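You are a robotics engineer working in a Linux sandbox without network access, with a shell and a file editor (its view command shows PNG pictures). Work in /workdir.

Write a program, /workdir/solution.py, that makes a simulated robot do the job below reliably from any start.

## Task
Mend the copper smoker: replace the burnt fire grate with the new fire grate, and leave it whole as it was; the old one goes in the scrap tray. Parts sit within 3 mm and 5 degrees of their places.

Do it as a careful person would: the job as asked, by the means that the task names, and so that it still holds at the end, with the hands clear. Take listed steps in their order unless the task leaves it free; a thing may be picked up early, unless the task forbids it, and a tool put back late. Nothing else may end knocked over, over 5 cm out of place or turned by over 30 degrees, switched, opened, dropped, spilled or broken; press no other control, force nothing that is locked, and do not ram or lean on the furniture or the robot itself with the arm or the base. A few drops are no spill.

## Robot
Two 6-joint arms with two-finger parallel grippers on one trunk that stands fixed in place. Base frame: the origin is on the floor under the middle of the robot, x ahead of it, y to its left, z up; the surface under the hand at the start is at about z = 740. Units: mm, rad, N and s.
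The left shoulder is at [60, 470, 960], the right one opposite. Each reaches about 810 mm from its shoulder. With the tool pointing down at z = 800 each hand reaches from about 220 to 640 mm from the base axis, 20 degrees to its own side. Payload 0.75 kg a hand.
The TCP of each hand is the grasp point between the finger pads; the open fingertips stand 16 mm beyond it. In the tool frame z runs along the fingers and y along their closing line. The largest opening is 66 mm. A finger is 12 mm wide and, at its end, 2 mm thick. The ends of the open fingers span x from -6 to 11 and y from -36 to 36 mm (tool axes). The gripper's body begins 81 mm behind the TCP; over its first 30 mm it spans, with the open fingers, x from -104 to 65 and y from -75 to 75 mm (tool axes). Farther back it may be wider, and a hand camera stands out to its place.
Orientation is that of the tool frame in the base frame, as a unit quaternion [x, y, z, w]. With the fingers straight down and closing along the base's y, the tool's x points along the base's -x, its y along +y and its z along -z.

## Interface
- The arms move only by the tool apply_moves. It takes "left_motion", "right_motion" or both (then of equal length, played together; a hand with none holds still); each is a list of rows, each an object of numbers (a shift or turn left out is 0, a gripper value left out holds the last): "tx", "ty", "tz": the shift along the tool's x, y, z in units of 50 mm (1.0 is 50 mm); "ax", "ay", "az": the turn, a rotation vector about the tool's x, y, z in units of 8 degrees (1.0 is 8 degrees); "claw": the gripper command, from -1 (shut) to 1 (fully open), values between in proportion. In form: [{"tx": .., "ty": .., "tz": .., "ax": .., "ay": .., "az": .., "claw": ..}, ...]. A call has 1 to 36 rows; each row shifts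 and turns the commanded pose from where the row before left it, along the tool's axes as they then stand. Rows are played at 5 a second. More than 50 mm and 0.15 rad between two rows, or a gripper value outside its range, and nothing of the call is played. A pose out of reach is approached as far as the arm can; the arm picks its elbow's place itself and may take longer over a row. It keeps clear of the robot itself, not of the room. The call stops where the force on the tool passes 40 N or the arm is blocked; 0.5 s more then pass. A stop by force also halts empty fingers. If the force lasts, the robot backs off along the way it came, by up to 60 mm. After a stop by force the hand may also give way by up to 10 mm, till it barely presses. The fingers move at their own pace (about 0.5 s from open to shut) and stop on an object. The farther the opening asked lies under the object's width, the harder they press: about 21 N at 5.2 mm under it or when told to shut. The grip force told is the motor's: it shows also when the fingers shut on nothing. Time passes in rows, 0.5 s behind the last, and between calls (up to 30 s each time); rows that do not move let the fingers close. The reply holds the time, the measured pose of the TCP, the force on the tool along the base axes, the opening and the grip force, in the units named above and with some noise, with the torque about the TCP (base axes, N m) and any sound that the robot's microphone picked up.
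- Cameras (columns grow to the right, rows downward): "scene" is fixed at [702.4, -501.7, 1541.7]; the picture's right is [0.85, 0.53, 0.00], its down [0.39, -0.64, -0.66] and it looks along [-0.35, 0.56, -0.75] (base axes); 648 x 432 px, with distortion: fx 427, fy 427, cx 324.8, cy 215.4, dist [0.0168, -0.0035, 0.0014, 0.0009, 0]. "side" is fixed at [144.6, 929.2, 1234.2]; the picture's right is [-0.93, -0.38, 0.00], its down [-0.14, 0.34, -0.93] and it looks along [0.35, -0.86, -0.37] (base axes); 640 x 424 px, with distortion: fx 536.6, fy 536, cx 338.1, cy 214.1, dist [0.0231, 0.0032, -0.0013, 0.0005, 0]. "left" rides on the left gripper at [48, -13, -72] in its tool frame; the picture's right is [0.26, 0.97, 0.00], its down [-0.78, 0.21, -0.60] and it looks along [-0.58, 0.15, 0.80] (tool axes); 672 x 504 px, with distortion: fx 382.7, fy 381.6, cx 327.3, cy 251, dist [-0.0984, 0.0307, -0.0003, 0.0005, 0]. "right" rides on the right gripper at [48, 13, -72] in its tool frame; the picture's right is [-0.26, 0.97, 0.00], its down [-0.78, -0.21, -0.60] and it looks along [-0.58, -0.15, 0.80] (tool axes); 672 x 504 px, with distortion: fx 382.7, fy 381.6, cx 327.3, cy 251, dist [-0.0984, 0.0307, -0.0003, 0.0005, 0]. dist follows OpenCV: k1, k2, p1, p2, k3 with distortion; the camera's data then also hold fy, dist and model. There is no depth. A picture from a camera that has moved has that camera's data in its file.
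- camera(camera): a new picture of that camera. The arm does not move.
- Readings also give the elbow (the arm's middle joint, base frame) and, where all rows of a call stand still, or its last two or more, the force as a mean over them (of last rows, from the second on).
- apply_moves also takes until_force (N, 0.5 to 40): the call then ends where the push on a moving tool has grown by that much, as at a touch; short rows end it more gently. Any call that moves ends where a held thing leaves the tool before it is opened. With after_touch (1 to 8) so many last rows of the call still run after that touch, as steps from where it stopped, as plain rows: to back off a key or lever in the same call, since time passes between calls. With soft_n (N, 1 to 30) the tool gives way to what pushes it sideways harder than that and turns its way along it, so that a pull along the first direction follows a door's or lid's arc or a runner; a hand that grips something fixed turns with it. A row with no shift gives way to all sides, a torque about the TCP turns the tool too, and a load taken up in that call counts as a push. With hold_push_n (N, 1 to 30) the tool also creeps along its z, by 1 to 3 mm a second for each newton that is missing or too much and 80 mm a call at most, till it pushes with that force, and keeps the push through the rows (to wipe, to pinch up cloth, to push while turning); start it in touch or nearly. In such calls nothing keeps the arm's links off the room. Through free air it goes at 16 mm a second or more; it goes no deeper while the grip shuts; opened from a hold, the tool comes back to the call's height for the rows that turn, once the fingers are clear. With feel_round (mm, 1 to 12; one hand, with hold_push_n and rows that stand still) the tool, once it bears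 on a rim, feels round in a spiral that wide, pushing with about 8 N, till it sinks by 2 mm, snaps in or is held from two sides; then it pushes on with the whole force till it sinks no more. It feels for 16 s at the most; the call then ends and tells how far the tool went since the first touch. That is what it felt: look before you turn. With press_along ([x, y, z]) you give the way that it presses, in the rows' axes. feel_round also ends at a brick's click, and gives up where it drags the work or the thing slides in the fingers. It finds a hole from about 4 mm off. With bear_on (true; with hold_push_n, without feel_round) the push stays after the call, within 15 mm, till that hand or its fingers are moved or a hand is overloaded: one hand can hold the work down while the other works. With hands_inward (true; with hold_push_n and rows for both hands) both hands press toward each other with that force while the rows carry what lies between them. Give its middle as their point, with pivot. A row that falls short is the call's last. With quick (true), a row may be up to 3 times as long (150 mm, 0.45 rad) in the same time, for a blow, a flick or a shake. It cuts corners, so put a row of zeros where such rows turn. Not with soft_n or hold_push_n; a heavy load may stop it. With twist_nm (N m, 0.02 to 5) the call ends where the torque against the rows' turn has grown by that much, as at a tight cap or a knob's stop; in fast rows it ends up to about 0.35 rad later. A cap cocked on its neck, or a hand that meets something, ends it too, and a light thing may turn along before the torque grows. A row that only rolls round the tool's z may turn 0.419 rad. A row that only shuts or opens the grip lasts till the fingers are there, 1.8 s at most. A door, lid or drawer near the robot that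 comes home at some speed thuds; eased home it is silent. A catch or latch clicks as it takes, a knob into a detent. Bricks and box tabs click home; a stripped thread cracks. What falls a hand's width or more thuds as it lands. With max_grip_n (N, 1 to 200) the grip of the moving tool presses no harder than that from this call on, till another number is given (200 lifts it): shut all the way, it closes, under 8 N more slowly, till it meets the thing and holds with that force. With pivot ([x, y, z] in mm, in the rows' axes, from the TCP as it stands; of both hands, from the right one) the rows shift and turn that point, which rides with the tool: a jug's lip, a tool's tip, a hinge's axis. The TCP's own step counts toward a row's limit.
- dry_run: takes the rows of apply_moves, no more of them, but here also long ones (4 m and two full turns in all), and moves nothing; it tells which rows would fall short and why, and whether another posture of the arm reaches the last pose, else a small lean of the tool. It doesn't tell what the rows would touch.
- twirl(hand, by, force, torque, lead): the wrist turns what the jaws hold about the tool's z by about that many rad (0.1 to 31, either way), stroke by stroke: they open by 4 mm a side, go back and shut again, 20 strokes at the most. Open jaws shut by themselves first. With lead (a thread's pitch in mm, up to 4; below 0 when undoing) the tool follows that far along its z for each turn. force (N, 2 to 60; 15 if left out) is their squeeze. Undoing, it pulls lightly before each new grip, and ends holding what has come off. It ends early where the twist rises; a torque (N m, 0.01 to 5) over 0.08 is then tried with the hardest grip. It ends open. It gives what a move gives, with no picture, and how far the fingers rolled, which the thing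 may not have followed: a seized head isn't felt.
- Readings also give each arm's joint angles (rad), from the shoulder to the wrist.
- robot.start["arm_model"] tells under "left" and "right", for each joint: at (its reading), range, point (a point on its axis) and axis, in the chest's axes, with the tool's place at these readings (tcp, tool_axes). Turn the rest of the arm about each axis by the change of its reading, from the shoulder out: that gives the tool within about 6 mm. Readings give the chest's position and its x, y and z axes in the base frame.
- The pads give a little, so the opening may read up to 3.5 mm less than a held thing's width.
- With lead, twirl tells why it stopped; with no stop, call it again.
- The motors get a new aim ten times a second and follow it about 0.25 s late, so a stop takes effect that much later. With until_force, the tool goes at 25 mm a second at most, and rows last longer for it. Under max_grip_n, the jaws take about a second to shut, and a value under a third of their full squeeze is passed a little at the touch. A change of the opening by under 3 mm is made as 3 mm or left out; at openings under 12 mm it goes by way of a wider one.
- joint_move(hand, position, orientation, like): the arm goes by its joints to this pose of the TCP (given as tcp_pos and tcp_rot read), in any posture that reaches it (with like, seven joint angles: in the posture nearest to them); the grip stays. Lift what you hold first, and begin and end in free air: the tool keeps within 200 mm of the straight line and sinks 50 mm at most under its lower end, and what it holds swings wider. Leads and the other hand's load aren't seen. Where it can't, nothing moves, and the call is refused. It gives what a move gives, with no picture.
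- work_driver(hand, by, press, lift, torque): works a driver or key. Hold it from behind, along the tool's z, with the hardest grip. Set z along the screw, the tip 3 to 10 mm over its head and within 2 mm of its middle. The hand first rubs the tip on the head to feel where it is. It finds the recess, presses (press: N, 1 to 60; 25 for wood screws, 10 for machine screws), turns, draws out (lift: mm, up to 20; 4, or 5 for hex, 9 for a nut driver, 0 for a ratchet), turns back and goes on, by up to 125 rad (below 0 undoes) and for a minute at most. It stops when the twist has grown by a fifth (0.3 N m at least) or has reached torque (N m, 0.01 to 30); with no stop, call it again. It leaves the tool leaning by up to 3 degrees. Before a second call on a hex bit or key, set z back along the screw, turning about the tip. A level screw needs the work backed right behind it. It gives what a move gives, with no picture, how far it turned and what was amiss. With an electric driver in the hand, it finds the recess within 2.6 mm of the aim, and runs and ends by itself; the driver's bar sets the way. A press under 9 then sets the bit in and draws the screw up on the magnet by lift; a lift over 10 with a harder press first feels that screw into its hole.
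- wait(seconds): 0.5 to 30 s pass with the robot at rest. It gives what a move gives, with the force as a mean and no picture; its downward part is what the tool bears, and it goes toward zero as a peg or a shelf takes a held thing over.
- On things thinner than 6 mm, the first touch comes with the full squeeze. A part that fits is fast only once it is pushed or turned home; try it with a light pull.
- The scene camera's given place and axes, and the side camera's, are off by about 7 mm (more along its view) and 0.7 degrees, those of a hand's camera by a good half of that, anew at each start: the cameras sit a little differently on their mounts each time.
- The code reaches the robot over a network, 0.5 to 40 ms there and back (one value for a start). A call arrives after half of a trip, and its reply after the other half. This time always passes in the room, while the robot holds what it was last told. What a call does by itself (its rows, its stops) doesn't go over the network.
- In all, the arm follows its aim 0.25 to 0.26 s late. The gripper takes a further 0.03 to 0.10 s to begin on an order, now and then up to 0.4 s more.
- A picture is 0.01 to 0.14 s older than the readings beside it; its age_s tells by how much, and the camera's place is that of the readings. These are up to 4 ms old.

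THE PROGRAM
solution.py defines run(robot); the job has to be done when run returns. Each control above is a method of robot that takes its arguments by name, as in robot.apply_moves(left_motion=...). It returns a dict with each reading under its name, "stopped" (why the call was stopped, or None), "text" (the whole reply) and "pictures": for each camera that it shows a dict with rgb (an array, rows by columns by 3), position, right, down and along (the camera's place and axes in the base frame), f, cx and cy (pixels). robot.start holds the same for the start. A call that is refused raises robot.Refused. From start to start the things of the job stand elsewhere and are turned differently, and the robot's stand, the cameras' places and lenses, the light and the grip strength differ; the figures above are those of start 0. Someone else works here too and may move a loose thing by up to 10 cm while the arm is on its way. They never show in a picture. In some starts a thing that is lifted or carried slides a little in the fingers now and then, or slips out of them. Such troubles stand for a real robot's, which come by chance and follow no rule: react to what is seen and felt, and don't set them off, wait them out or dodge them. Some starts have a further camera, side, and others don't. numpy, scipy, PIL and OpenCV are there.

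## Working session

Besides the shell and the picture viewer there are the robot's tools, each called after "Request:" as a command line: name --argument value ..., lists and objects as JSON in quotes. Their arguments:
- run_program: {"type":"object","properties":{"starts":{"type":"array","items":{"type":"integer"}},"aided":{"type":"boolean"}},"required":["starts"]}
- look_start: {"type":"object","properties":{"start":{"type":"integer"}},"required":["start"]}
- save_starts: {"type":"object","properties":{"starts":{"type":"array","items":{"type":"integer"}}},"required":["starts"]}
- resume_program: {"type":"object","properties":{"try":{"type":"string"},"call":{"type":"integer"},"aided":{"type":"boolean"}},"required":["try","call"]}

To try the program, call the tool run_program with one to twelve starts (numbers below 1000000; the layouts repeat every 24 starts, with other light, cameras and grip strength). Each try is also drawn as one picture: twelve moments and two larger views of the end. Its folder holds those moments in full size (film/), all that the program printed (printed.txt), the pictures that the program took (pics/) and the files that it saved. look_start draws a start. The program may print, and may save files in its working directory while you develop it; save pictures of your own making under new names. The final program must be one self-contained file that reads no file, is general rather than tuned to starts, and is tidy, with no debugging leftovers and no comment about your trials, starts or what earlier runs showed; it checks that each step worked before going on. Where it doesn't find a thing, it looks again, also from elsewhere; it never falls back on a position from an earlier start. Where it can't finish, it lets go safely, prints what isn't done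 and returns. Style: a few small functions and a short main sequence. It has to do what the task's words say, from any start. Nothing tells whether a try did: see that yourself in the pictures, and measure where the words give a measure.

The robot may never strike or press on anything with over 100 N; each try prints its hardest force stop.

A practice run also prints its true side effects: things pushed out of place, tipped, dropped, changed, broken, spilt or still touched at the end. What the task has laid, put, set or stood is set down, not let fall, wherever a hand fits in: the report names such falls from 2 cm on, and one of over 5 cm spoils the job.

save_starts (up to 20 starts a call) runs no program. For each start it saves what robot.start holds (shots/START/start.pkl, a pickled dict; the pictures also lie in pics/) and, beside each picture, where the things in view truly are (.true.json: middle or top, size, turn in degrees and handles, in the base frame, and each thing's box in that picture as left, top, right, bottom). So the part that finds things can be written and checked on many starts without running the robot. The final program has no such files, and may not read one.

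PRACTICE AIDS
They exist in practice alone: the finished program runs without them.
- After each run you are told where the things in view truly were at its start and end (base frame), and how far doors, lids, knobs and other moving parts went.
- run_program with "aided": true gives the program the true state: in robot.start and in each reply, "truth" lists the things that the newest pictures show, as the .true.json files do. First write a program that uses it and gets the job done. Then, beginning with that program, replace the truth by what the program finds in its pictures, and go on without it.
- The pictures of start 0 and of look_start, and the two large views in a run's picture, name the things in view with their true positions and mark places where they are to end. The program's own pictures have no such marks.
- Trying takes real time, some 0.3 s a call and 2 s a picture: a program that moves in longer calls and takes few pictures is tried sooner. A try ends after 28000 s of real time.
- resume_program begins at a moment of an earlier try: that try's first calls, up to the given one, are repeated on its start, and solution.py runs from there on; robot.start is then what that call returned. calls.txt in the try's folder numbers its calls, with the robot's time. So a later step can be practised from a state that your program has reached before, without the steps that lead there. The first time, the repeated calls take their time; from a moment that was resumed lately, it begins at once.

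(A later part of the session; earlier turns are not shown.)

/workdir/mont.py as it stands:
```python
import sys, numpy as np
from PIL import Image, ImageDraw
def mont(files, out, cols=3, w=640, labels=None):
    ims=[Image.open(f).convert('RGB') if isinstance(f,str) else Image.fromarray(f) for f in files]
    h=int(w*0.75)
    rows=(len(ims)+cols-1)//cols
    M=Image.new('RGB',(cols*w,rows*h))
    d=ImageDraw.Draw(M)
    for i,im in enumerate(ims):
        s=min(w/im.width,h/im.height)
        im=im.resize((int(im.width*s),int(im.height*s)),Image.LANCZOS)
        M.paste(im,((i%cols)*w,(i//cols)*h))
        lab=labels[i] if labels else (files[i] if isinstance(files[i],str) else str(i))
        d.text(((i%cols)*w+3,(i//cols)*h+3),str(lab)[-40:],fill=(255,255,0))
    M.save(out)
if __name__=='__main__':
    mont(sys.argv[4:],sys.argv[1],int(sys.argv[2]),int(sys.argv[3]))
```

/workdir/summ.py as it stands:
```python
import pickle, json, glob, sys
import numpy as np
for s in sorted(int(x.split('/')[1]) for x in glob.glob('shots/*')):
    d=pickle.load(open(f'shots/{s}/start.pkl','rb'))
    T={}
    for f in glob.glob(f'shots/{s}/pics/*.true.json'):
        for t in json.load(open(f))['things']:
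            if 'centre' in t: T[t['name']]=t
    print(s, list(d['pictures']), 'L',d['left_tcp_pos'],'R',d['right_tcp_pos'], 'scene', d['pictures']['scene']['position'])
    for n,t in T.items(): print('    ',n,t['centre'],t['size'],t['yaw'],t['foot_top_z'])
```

View /workdir/v/scene_a.png

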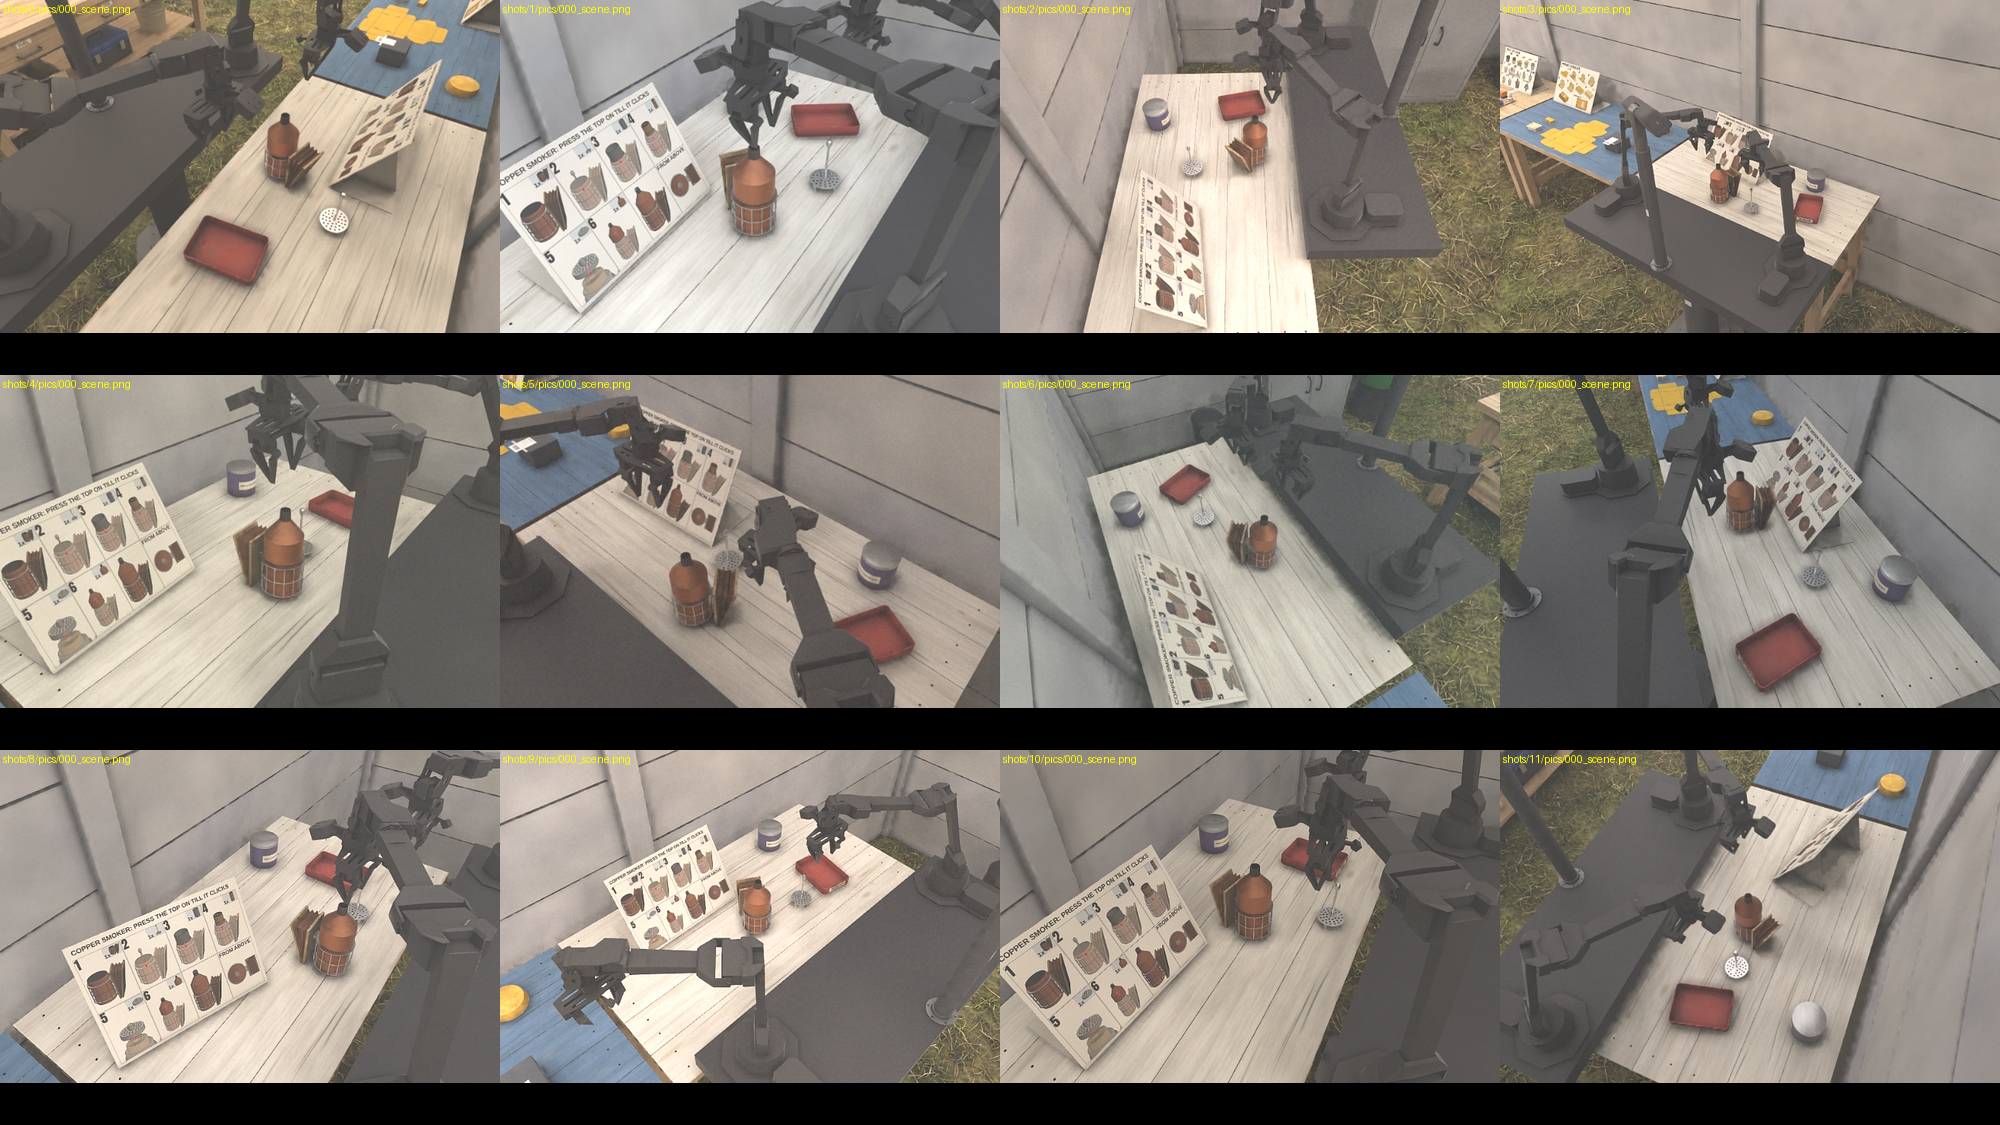

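View /workdir/v/left_a.png

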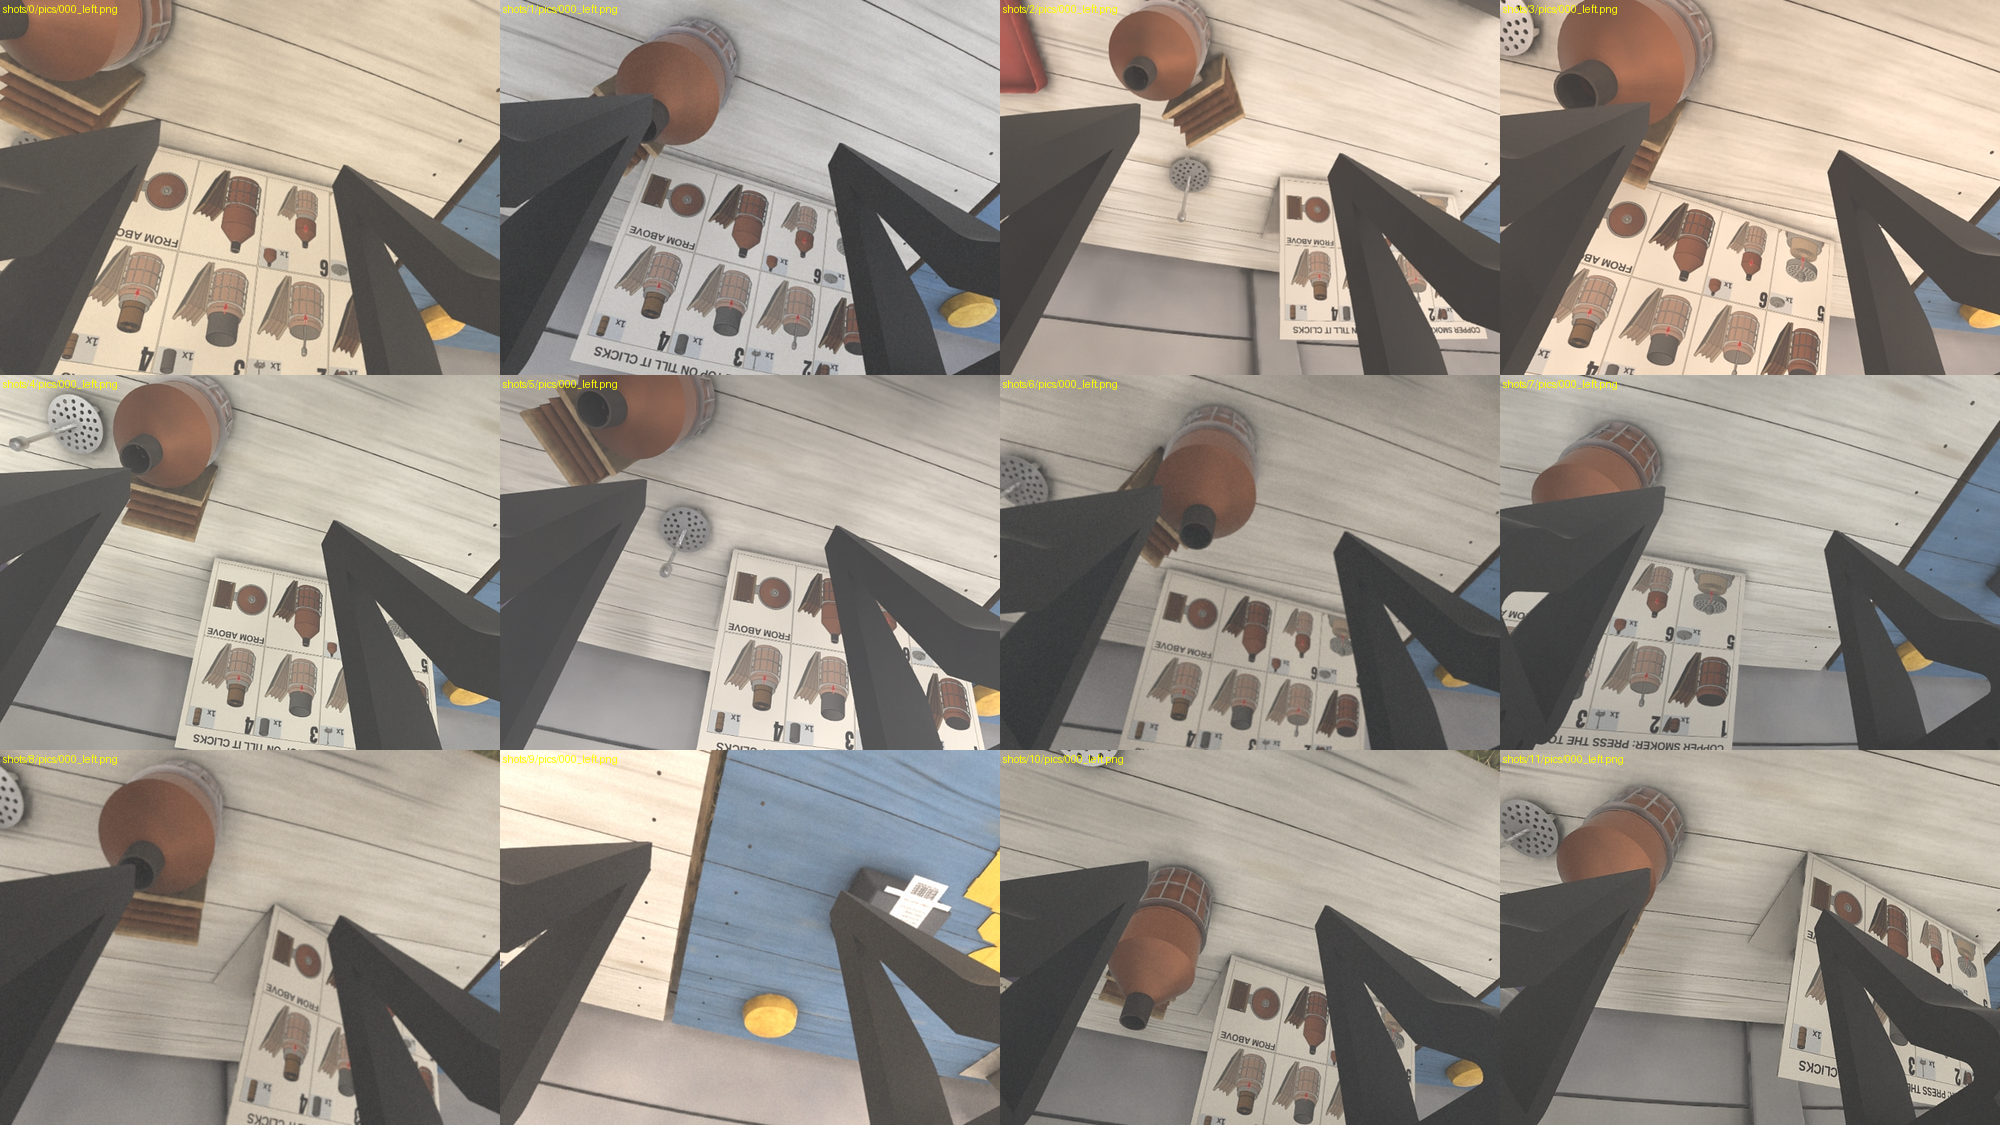

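```bash
cd /workdir; python3 -c "
from PIL import Image
a=Image.open('shots/1/pics/000_scene.png').crop((0,100,420,410)).resize((1680,1240),Image.LANCZOS); a.save('v/a.png')
a=Image.open('shots/4/pics/000_left.png').crop((0,0,400,260)).resize((1600,1040),Image.LANCZOS); a.save('v/b.png')
"; python3 summ.py | tail -75 | grep -v "^ " | cut -c1-150
```

```text
28 ['scene', 'right', 'left', 'side'] L [298.8, 190.6, 1109.7] R [285.5, -50.2, 1051.2] scene [ -77.7  977.8 1892.2]
29 ['scene', 'right', 'left', 'side'] L [335.9, 249.0, 1111.0] R [339.5, -99.9, 1031.0] scene [ 715.   948.8 1528.8]
30 ['scene', 'right', 'left', 'side'] L [375.8, 251.6, 1079.4] R [277.4, -84.6, 1085.2] scene [ 110.9  815.9 1494.3]
31 ['scene', 'right', 'left', 'side'] L [292.4, 200.6, 1132.1] R [351.0, -45.5, 1029.2] scene [ 263.3  774.  1408.9]
32 ['scene', 'right', 'left', 'side'] L [314.0, 164.5, 1106.8] R [272.3, -100.0, 1059.6] scene [  36.2  922.  1491.7]
33 ['scene', 'right', 'left', 'side'] L [325.6, 139.5, 1031.3] R [335.7, -110.8, 1031.1] scene [ 690.6  685.4 1534.4]
34 ['scene', 'right', 'left', 'side'] L [306.4, 178.8, 1107.0] R [328.2, -132.6, 1031.1] scene [ 212.2  937.6 1426.7]
35 ['scene', 'right', 'left', 'side'] L [297.9, 192.2, 1130.6] R [338.5, -104.8, 1031.3] scene [  49.9  923.5 1548.2]
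36 ['scene', 'right', 'left', 'side'] L [308.2, 175.4, 1059.6] R [267.2, -112.4, 1069.7] scene [ 367.1 -617.2 1488.2]
37 ['scene', 'right', 'left', 'side'] L [315.6, 274.8, 1158.5] R [351.7, -39.8, 1029.9] scene [-261.1 -782.2 1742. ]
38 ['scene', 'right', 'left', 'side'] L [355.7, 221.0, 1031.5] R [272.8, -98.5, 1072.2] scene [ 748.4  657.6 1703.5]
39 ['scene', 'right', 'left', 'side'] L [342.0, 91.3, 1030.1] R [363.4, -207.4, 1031.4] scene [ 640.2 1220.3 2118.7]
```

View /workdir/v/a.png

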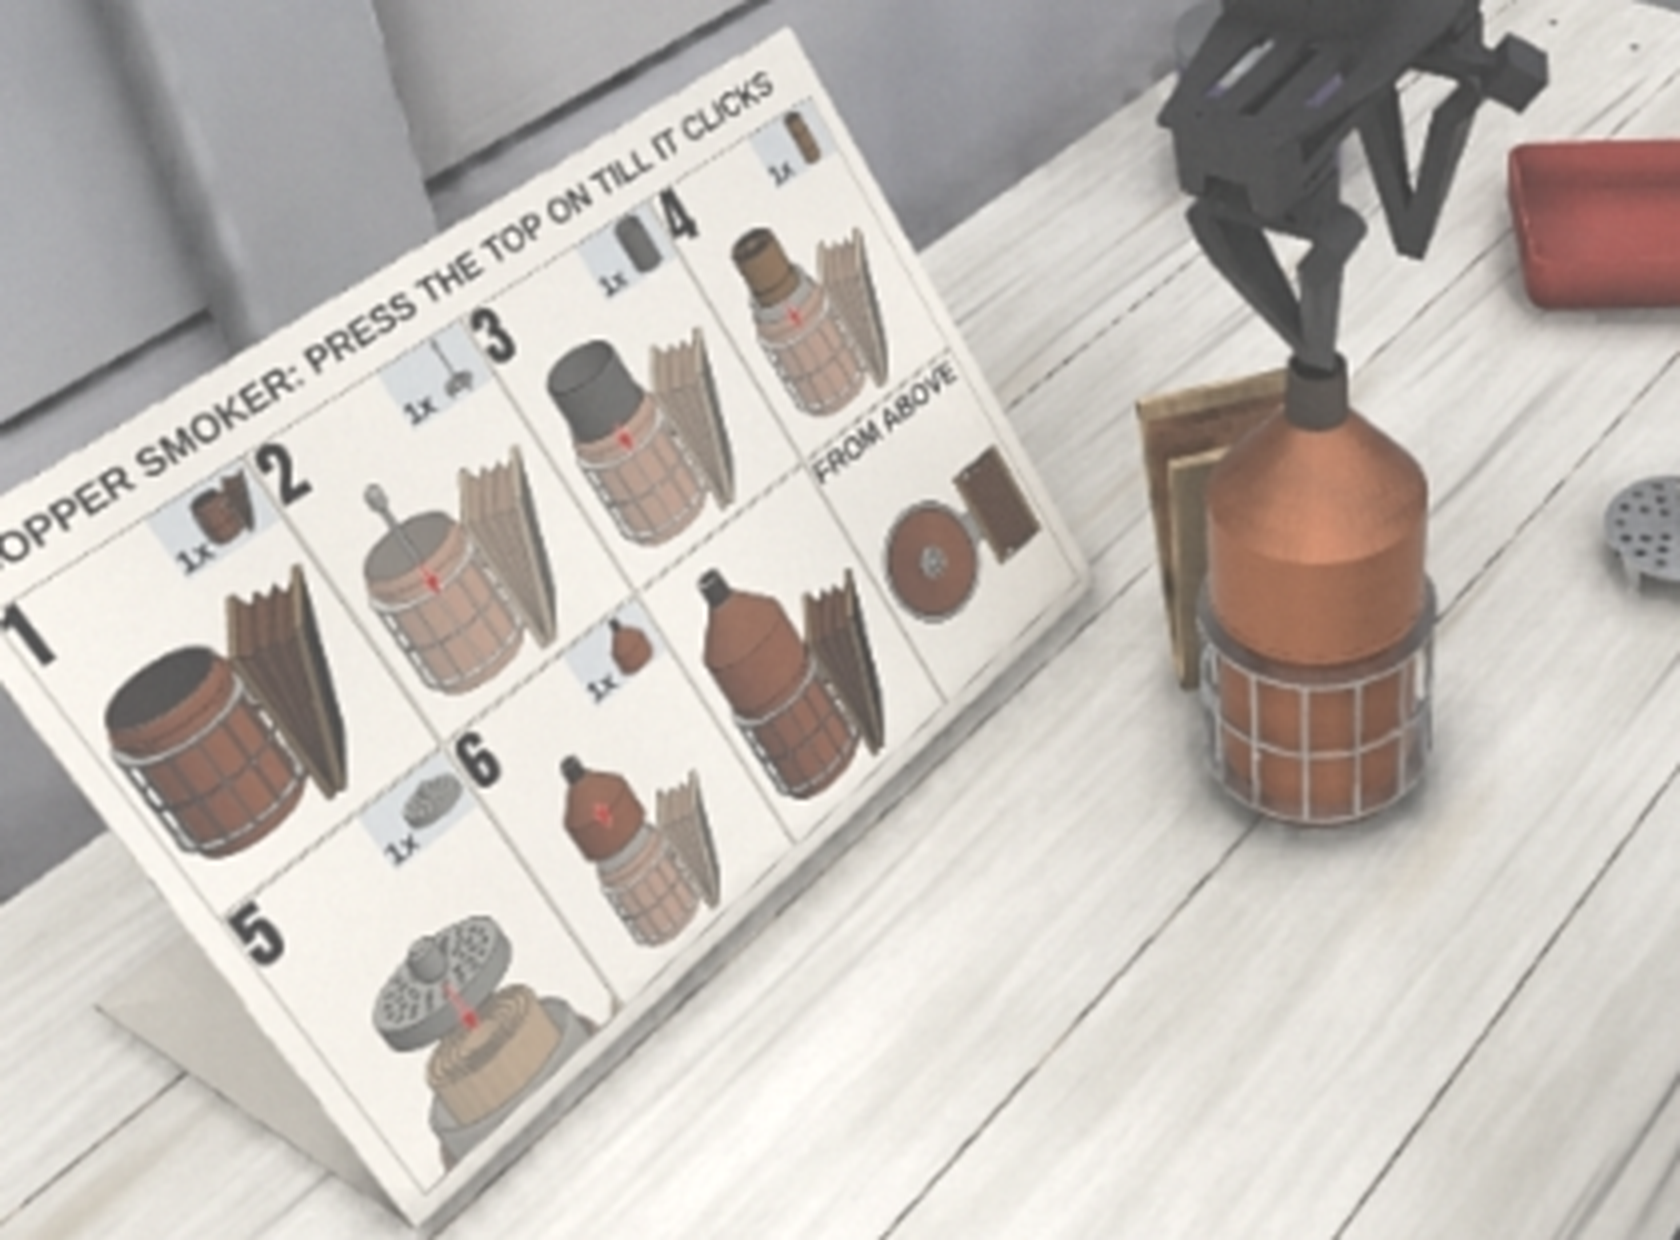

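View /workdir/v/b.png

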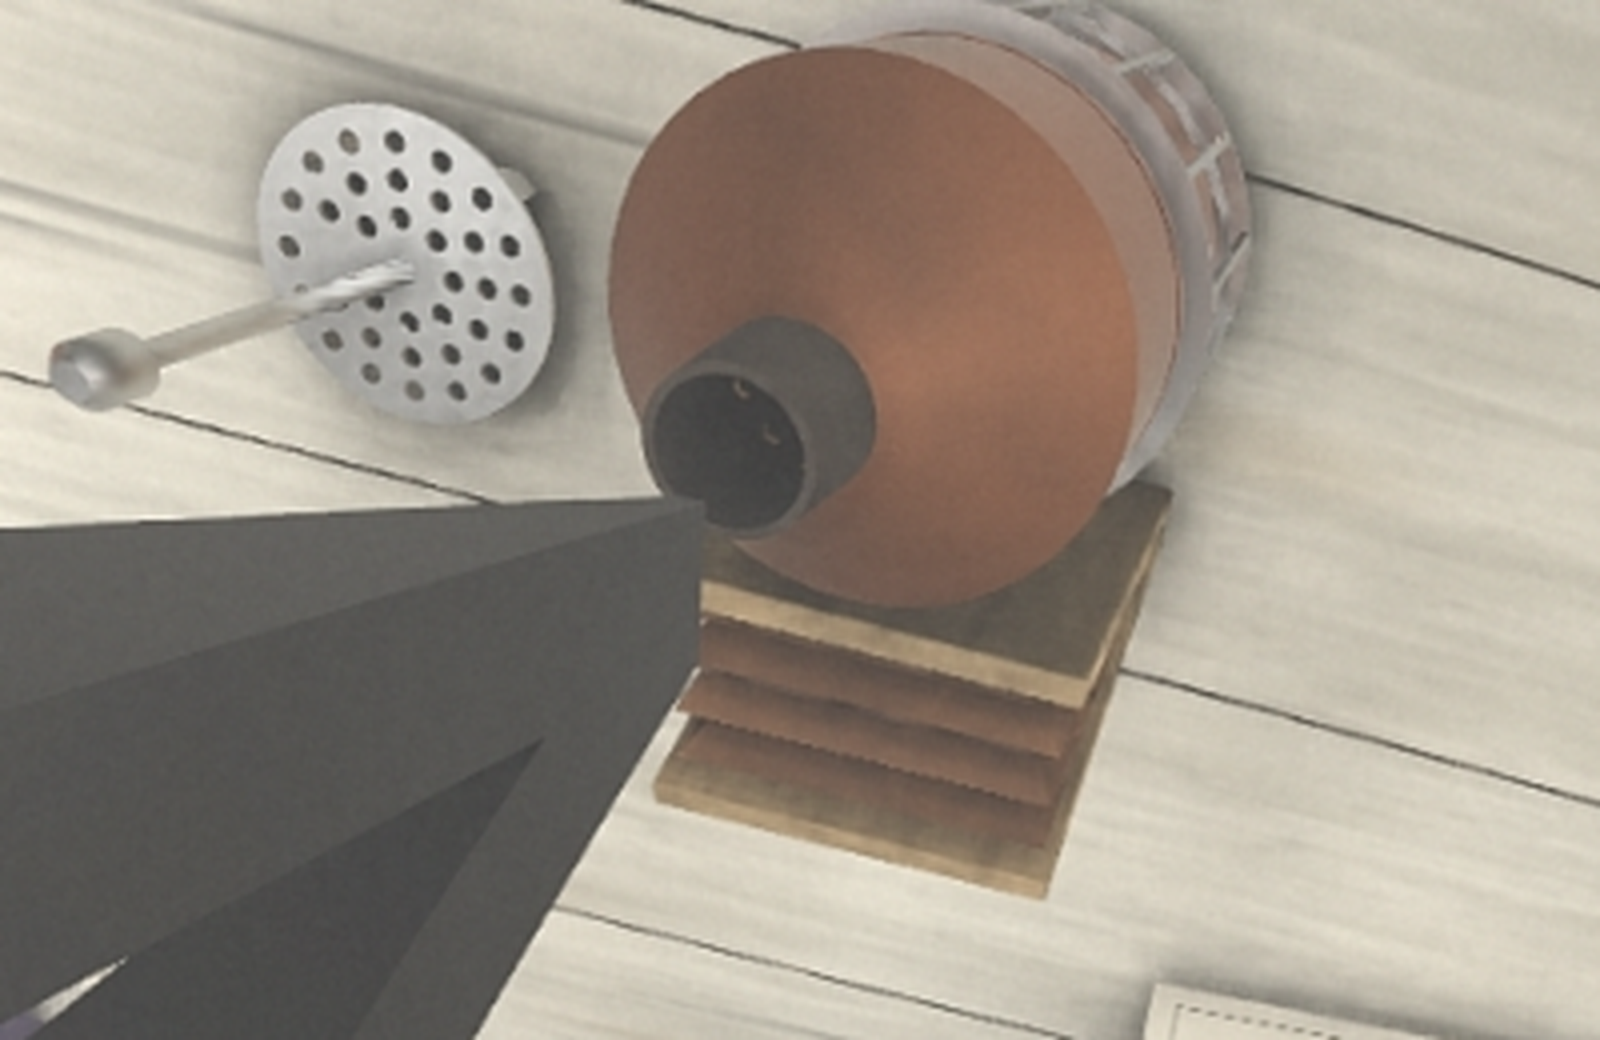

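```bash
cd /workdir
cat > solution.py <<'E'
import numpy as np, pickle, time, os, sys
from scipy.spatial.transform import Rotation as Rot
LOG=[]
def pose(r,h):
    return np.array(r[h+'_tcp_pos'],float), Rot.from_quat(r[h+'_tcp_rot']).as_matrix()
def down(yaw):
    return Rot.from_euler('z',yaw,degrees=True).as_matrix()@np.diag([-1.,1,-1])
def rows(p0,R0,p1,R1,step=30,ang=0.1):
    rv=Rot.from_matrix(R0.T@R1).as_rotvec()
    n=int(max(1,np.ceil(np.linalg.norm(p1-p0)/step),np.ceil(np.linalg.norm(rv)/ang)))
    out=[];R=R0
    for i in range(n):
        d=R.T@(p1-p0)/n/50; a=np.degrees(rv/n)/8
        out.append(dict(tx=d[0],ty=d[1],tz=d[2],ax=a[0],ay=a[1],az=a[2]))
        R=R@Rot.from_rotvec(rv/n).as_matrix()
    return [{k:float(v) for k,v in o.items()} for o in out]
def run(robot):
    print(os.getcwd(), os.listdir('.'), sys.version, os.cpu_count())
    r=robot.start
    print(r.get('truth'))
    h='left'
    cp,cR=pose(r,h)
    def go(p,R,**k):
        nonlocal cp,cR
        t=time.time()
        r=robot.apply_moves(**{h+'_motion':rows(cp,cR,np.array(p,float),R)},**k)
        cp,cR=np.array(p,float),R
        mp,mR=pose(r,h)
        print('cmd',cp,'err',(mp-cp).round(1),np.degrees(Rot.from_matrix(mR@cR.T).as_rotvec()).round(2),r['stopped'],r[h+'_ft_force'],r['clock'],list(r.get('pictures',{})),round(time.time()-t,2))
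        return r
    r=go([340,240,1090],down(0)); print(r['text']); print(r.keys())
    for i in range(3): r=go([340,240,1090],down(0))
    for i in range(4): r=go([340+i+1,240,1090],down(0))
    for i in range(4): r=go([344-2*i,240,1090],down(0))
    for i in range(4): r=go([338,240,1090-2*i],down(0))
    for i in range(6): r=go([338,240,1084+2*i],down(0))
    r=robot.wait(seconds=2); print(r['text'])
    t=time.time();r=robot.camera(camera='left'); print(r['text'],r.keys(),time.time()-t)
    print(r.get('truth'))
    for p,y in [([373,200,1060],0),([373,200,1060],-45),([373,200,1060],-90),([330,160,1020],0),([373,158,1020],-45),([450,100,1060],-45),([450,300,950],-90)]:
        r=go(p,down(y)); r=robot.camera(camera='left')
    r=robot.dry_run(left_motion=rows(cp,cR,np.array([450,-300,900.]),down(-90),100)); print(r)
E
```

```text
(no output)
```

Request:
run_program --starts '[4]' --aided true

```text
start 4: the program ran to its end; ended at 33 s after 39 calls; force stops 0; side effects: none; picture: runs/003_start4/film.png
truly, at the start (base frame, mm): copper smoker middle [406.0, 158.0, 807.0], turned 0.0 degrees; new fire grate middle [424.0, -2.0, 810.0], turned 3.0 degrees; fuel cartridge middle [373.0, 158.0, 829.0], turned 0.0 degrees; spark screen middle [373.0, 158.0, 898.0], turned 0.0 degrees; smoker funnel top middle [373.0, 158.0, 905.0], turned 0.0 degrees; scrap tray top [434.0, -273.0, 744.0], turned -98.0 degrees; scrap tray middle [434.0, -273.0, 757.0], turned -98.0 degrees
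truly, at the end (base frame, mm): copper smoker middle [406.0, 158.0, 807.0], turned 0.0 degrees; new fire grate middle [424.0, -2.0, 810.0], turned 3.0 degrees; smoker funnel top middle [373.0, 158.0, 905.0], turned 0.0 degrees; scrap tray top [434.0, -273.0, 744.0], turned -98.0 degrees; smoker leaflet middle [676.0, 450.0, 873.0], turned -86.0 degrees; scrap tray middle [434.0, -273.0, 757.0], turned -98.0 degrees
.0, 810.0], 'size': [78.0, 78.0, 140.0], 'yaw': 3.0, 'tilt': 0, 'foot_top_z': [740.0, 880.0]}, {'name': 'spark screen', 'centre': [373.0, 158.0, 898.0], 'size': [64.0, 62.0, 28.0], 'yaw': 0.0, 'tilt': 0, 'foot_top_z': [884.0, 912.0]}, {'name': 'smoker funnel top', 'centre': [373.0, 158.0, 905.0], 'size': [91.0, 91.0, 114.0], 'yaw': 0.0, 'tilt': 0, 'foot_top_z': [848.0, 962.0]}, {'name': 'scrap tray', 'top': [434.0, -273.0, 744.0], 'size': [120.0, 180.0], 'yaw': -98.0}, {'name': 'scrap tray', 'centre': [434.0, -273.0, 757.0], 'size': [130.0, 190.0, 35.0], 'yaw': -98.0, 'tilt': 0, 'foot_top_z': [740.0, 775.0]}]
cmd [ 373.  200. 1060.] err [-3.4  4.9  2.7] [ 0.23  0.11 -0.11] None [-7.4, 6.5, -3.9] 19.6 [] 0.71
cmd [ 373.  200. 1060.] err [-0.6  1.3  2.4] [-0.24 -0.27  0.08] None [-6.4, 5.5, -3.4] 21.7 [] 1.58
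cmd [ 373.  200. 1060.] err [-1.   1.4  2.3] [-0.16 -0.    0.4 ] None [-6.7, 6.3, -4.3] 23.8 [] 1.04
cmd [ 330.  160. 1020.] err [2.1 0.5 4.2] [-0.34 -0.23 -0.23] None [0.4, 0.8, 2.4] 27.6 [] 2.57
cmd [ 373.  158. 1020.] err [-1.2  0.8  2.6] [-0.19 -0.17 -0.03] None [-9.1, 8.7, -3.2] 29.7 [] 1.38
cmd [ 450.  100. 1060.] err [-9.3  5.6 -6.3] [ 0.47  0.55 -0.03] None [-5.9, 5.1, -2.5] 31.1 [] 0.96
cmd [450. 300. 950.] err [ -7.    5.9 -16.1] [0.32 1.3  0.16] None [10.7, -5.2, -0.5] 33.3 [] 1.62
{'stopped': None, 'text': 'left hand would fall short: row 4, 5, 6, 7 (row 4: the arm is stretched; short by 67.0 mm and 0.0 rad; no clear posture reaches the last pose from here)', 'left hand would fall short': 'row 4, 5, 6, 7 (row 4: the arm is stretched; short by 67.0 mm and 0.0 rad; no clear posture reaches the last pose from here)', 'truth': [{'name': 'copper smoker', 'centre': [406.0, 158.0, 807.0], 'size': [169.0, 102.0, 135.0], 'yaw': 0.0, 'tilt': 0, 'foot_top_z': [740.0, 875.0]}, {'name': 'new fire grate', 'centre': [424.0, -2.0, 810.0], 'size': [78.0, 78.0, 140.0], 'yaw': 3.0, 'tilt': 0, 'foot_top_z': [740.0, 880.0]}, {'name': 'smoker funnel top', 'centre': [373.0, 158.0, 905.0], 'size': [91.0, 91.0, 114.0], 'yaw': 0.0, 'tilt': 0, 'foot_top_z': [848.0, 962.0]}, {'name': 'scrap tray', 'top': [434.0, -273.0, 744.0], 'size': [120.0, 180.0], 'yaw': -98.0}, {'name': 'smoker leaflet', 'centre': [676.0, 450.0, 873.0], 'size': [420.0, 193.0, 265.0], 'yaw': -86.0, 'tilt': 0, 'foot_top_z': [740.0, 1005.0]}, {'name': 'scrap tray', 'centre': [434.0, -273.0, 757.0], 'size': [130.0, 190.0, 35.0], 'yaw': -98.0, 'tilt': 0, 'foot_top_z': [740.0, 775.0]}], 'pictures': {}}
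```

```bash
cd /workdir; ls -R runs/003_start4 | head -60; cut -c1-260 runs/003_start4/printed.txt; head -5 runs/003_start4/calls.txt | cut -c1-400
```

```text
runs/003_start4:
calls.txt
film
film.png
pics
printed.txt
solution.py

runs/003_start4/film:
00_0s.png
01_5s.png
02_5s.png
03_10s.png
04_15s.png
05_15s.png
06_22s.png
07_22s.png
08_28s.png
09_33s.png
10_33s.png
11_33s.png

runs/003_start4/pics:
000_left.json
000_left.png
000_right.json
000_right.png
000_scene.json
000_scene.png
000_side.json
000_side.png
027_left.json
027_left.png
029_left.json
029_left.png
032_left.json
032_left.png
034_left.json
034_left.png
037_left.json
037_left.png
039_left.json
039_left.png
041_left.json
041_left.png
044_left.json
044_left.png
/workdir/runs/003_start4 ['.link', 'solution.py', 'printed.txt', 'pics'] 3.13.15 (main, Aug  5 2026, 12:25:43) [GCC 15.3.0] 2
[{'name': 'copper smoker', 'centre': [406.0, 158.0, 807.0], 'size': [169.0, 102.0, 135.0], 'yaw': 0.0, 'tilt': 0, 'foot_top_z': [740.0, 875.0]}, {'name': 'new fire grate', 'centre': [424.0, -2.0, 810.0], 'size': [78.0, 78.0, 140.0], 'yaw': 3.0, 'tilt': 0, 'foo
cmd [ 340.  240. 1090.] err [ 1.3 -2.4 -6.8] [ 0.69  0.92 -0.11] None [8.9, -6.8, 4.3] 0.8 [] 0.56
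clock: 0.8
left_tcp_pos: [341.3, 237.6, 1083.2]
left_tcp_rot: [0.001, 1.0, 0.006, -0.008]
left_ft_force: [8.9, -6.8, 4.3]
left_ft_torque: [0.15, 0.28, -0.01]
left_gripper_width: 66.0
left_grasp_force: 0.2
left_joint angles: [0.691, 0.035, 0.0, 1.452, 0.0, 1.676, 0.688]
left_elbow: [114.1, 426.0, 1258.2]
right_tcp_pos: [351.6, -45.2, 1029.4]
right_tcp_rot: [-0.001, 1.0, -0.006, -0.004]
right_ft_force: [-0.8, -0.9, -0.1]
right_ft_torque: [-0.08, 0.09, -0.02]
right_gripper_width: 66.0
right_grasp_force: 0.0
right_joint angles: [0.97, 0.63, 0.0, 0.731, 0.0, 1.794, 0.967]
right_elbow: [186.9, -284.1, 1166.9]
left joints allow a turn about the tool's z of: [3.665, -2.269]
chest position: [0.1, 0.1, 960.0]
chest axes: [[1.0, 0.0, 0.0], [0.0, 1.0, 0.0], [0.0, 0.0, 1.0]]
dict_keys(['stopped', 'text', 'clock', 'left_tcp_pos', 'left_tcp_rot', 'left_ft_force', 'left_ft_torque', 'left_gripper_width', 'left_grasp_force', 'left_joint angles', 'left_elbow', 'right_tcp_pos', 'right_tcp_rot', 'right_ft_force', 'right_ft_torque', 'right
cmd [ 340.  240. 1090.] err [ 1.1 -2.4 -6.9] [ 0.69  0.8  -0.11] None [7.9, -6.0, 4.3] 1.5 [] 0.4
cmd [ 340.  240. 1090.] err [ 1.1 -2.3 -6.9] [ 0.69  0.8  -0.11] None [8.3, -6.2, 4.9] 2.2 [] 0.51
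cmd [ 340.  240. 1090.] err [ 1.  -2.3 -6.9] [ 0.69  0.8  -0.11] None [8.0, -5.9, 4.9] 2.9 [] 0.46
cmd [ 341.  240. 1090.] err [ 0.  -2.3 -6.8] [ 0.69  0.8  -0.11] None [3.8, -4.6, 0.8] 3.7 [] 0.39
cmd [ 342.  240. 1090.] err [-0.5 -1.6 -6.3] [ 0.57  0.69 -0.11] None [-2.0, 0.6, -5.1] 4.4 [] 0.44
cmd [ 343.  240. 1090.] err [-0.4 -1.2 -5.5] [ 0.57  0.57 -0.11] None [-3.0, 1.2, -5.2] 5.1 [] 0.57
cmd [ 344.  240. 1090.] err [-0.3 -1.3 -3.9] [ 0.34  0.34 -0.11] None [-2.6, 2.6, -4.9] 5.8 [] 0.85
cmd [ 344.  240. 1090.] err [-0.2 -1.3 -3.7] [ 0.34  0.34 -0.11] None [-2.4, 2.0, -6.0] 6.5 [] 0.45
cmd [ 342.  240. 1090.] err [ 1.8 -1.2 -3.6] [ 0.34  0.34 -0.11] None [3.6, -2.2, 0.1] 7.3 [] 0.45
cmd [ 340.  240. 1090.] err [ 3.  -1.  -4.7] [ 0.46  0.46 -0.11] None [7.6, -6.4, 4.4] 8.0 [] 0.47
cmd [ 338.  240. 1090.] err [ 3.1 -1.5 -6.3] [ 0.57  0.69 -0.11] None [8.4, -6.7, 4.0] 8.7 [] 0.42
cmd [ 338.  240. 1090.] err [ 2.8 -1.4 -6.7] [ 0.69  0.8  -0.11] None [8.3, -7.1, 4.6] 9.4 [] 0.38
cmd [ 338.  240. 1088.] err [ 3.  -1.6 -4.7] [ 0.57  0.69 -0.11] None [8.3, -6.2, 4.6] 10.1 [] 0.48
cmd [ 338.  240. 1086.] err [ 3.  -1.6 -4.4] [ 0.69  0.8  -0.11] None [8.2, -6.5, 4.9] 10.9 [] 0.79
cmd [ 338.  240. 1084.] err [ 2.7 -1.4 -5.3] [ 0.69  0.92 -0.11] None [8.4, -6.5, 4.6] 11.6 [] 0.58
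cmd [ 338.  240. 1084.] err [ 2.6 -1.3 -5.3] [ 0.69  0.92 -0.11] None [9.1, -6.9, 4.7] 12.3 [] 0.66
cmd [ 338.  240. 1086.] err [ 2.5 -1.3 -7.3] [ 0.69  0.92 -0.11] None [4.1, -4.1, -0.3] 13.0 [] 0.6
cmd [ 338.  240. 1088.] err [ 2.2 -1.  -8.2] [ 0.8   0.92 -0.11] None [0.4, -0.3, -5.8] 13.7 [] 0.43
cmd [ 338.  240. 1090.] err [ 2.1 -0.8 -8.1] [ 0.8   0.92 -0.11] None [0.7, -0.3, -6.5] 14.5 [] 0.6
cmd [ 338.  240. 1092.] err [ 1.9 -0.8 -7.6] [ 0.8   0.92 -0.11] None [-0.6, -0.4, -5.5] 15.2 [] 0.51
cmd [ 338.  240. 1094.] err [ 1.7 -0.6 -7.6] [ 0.8   0.92 -0.23] None [0.4, -0.2, -6.0] 15.9 [] 0.86
clock: 18.4
left_tcp_pos: [339.7, 239.0, 1087.3]
left_tcp_rot: [0.002, 1.0, 0.006, -0.007]
left_ft_force: [1.6, 0.2, -4.4]
left_mean force: [0.68, 0.17, -5.03]
left_ft_torque: [-0.18, -0.2, -0.03]
left_gripper_width: 66.0
left_grasp_force: 0.0
left_joint angles: [0.689, 0.028, 0.0, 1.447, 0.0, 1.686, 0.686]
left_elbow: [111.8, 427.0, 1258.1]
right_tcp_pos: [351.8, -45.0, 1029.5]
right_tcp_rot: [-0.001, 1.0, -0.005, -0.003]
right_ft_force: [-0.6, -0.2, 0.5]
right_mean force: [-0.13, -0.01, 0.03]
right_ft_torque: [-0.02, 0.04, 0.0]
right_gripper_width: 66.0
right_grasp_force: 0.1
right_joint angles: [0.969, 0.63, 0.0, 0.731, 0.0, 1.794, 0.967]
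right_elbow: [186.9, -284.1, 1166.9]
chest position: [0.1, 0.1, 960.0]
chest axes: [[1.0, 0.0, 0.0], [0.0, 1.0, 0.0], [0.0, 0.0, 1.0]]
taken dict_keys(['stopped', 'text', 'taken', 'truth', 'pictures']) 0.8164255619049072
[{'name': 'copper smoker', 'centre': [406.0, 158.0, 807.0], 'size': [169.0, 102.0, 135.0], 'yaw': 0.0, 'tilt': 0, 'foot_top_z': [740.0, 875.0]}, {'name': 'new fire grate', 'centre': [424.0, -2.0, 810.0], 'size': [78.0, 78.0, 140.0], 'yaw': 3.0, 'tilt': 0, 'foo
cmd [ 373.  200. 1060.] err [-3.4  4.9  2.7] [ 0.23  0.11 -0.11] None [-7.4, 6.5, -3.9] 19.6 [] 0.71
cmd [ 373.  200. 1060.] err [-0.6  1.3  2.4] [-0.24 -0.27  0.08] None [-6.4, 5.5, -3.4] 21.7 [] 1.58
cmd [ 373.  200. 1060.] err [-1.   1.4  2.3] [-0.16 -0.    0.4 ] None [-6.7, 6.3, -4.3] 23.8 [] 1.04
cmd [ 330.  160. 1020.] err [2.1 0.5 4.2] [-0.34 -0.23 -0.23] None [0.4, 0.8, 2.4] 27.6 [] 2.57
cmd [ 373.  158. 1020.] err [-1.2  0.8  2.6] [-0.19 -0.17 -0.03] None [-9.1, 8.7, -3.2] 29.7 [] 1.38
cmd [ 450.  100. 1060.] err [-9.3  5.6 -6.3] [ 0.47  0.55 -0.03] None [-5.9, 5.1, -2.5] 31.1 [] 0.96
cmd [450. 300. 950.] err [ -7.    5.9 -16.1] [0.32 1.3  0.16] None [10.7, -5.2, -0.5] 33.3 [] 1.62
{'stopped': None, 'text': 'left hand would fall short: row 4, 5, 6, 7 (row 4: the arm is stretched; short by 67.0 mm and 0.0 rad; no clear posture reaches the last pose from here)', 'left hand would fall short': 'row 4, 5, 6, 7 (row 4: the arm is stretched; sh
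1 0.8 s apply_moves
2 1.5 s apply_moves
3 2.2 s apply_moves
4 2.9 s apply_moves
5 3.7 s apply_moves
```

```bash
cd /workdir; python3 mont.py v/a.png 3 672 runs/003_start4/pics/0[2-4]*_left.png
```

```text
(no output)
```

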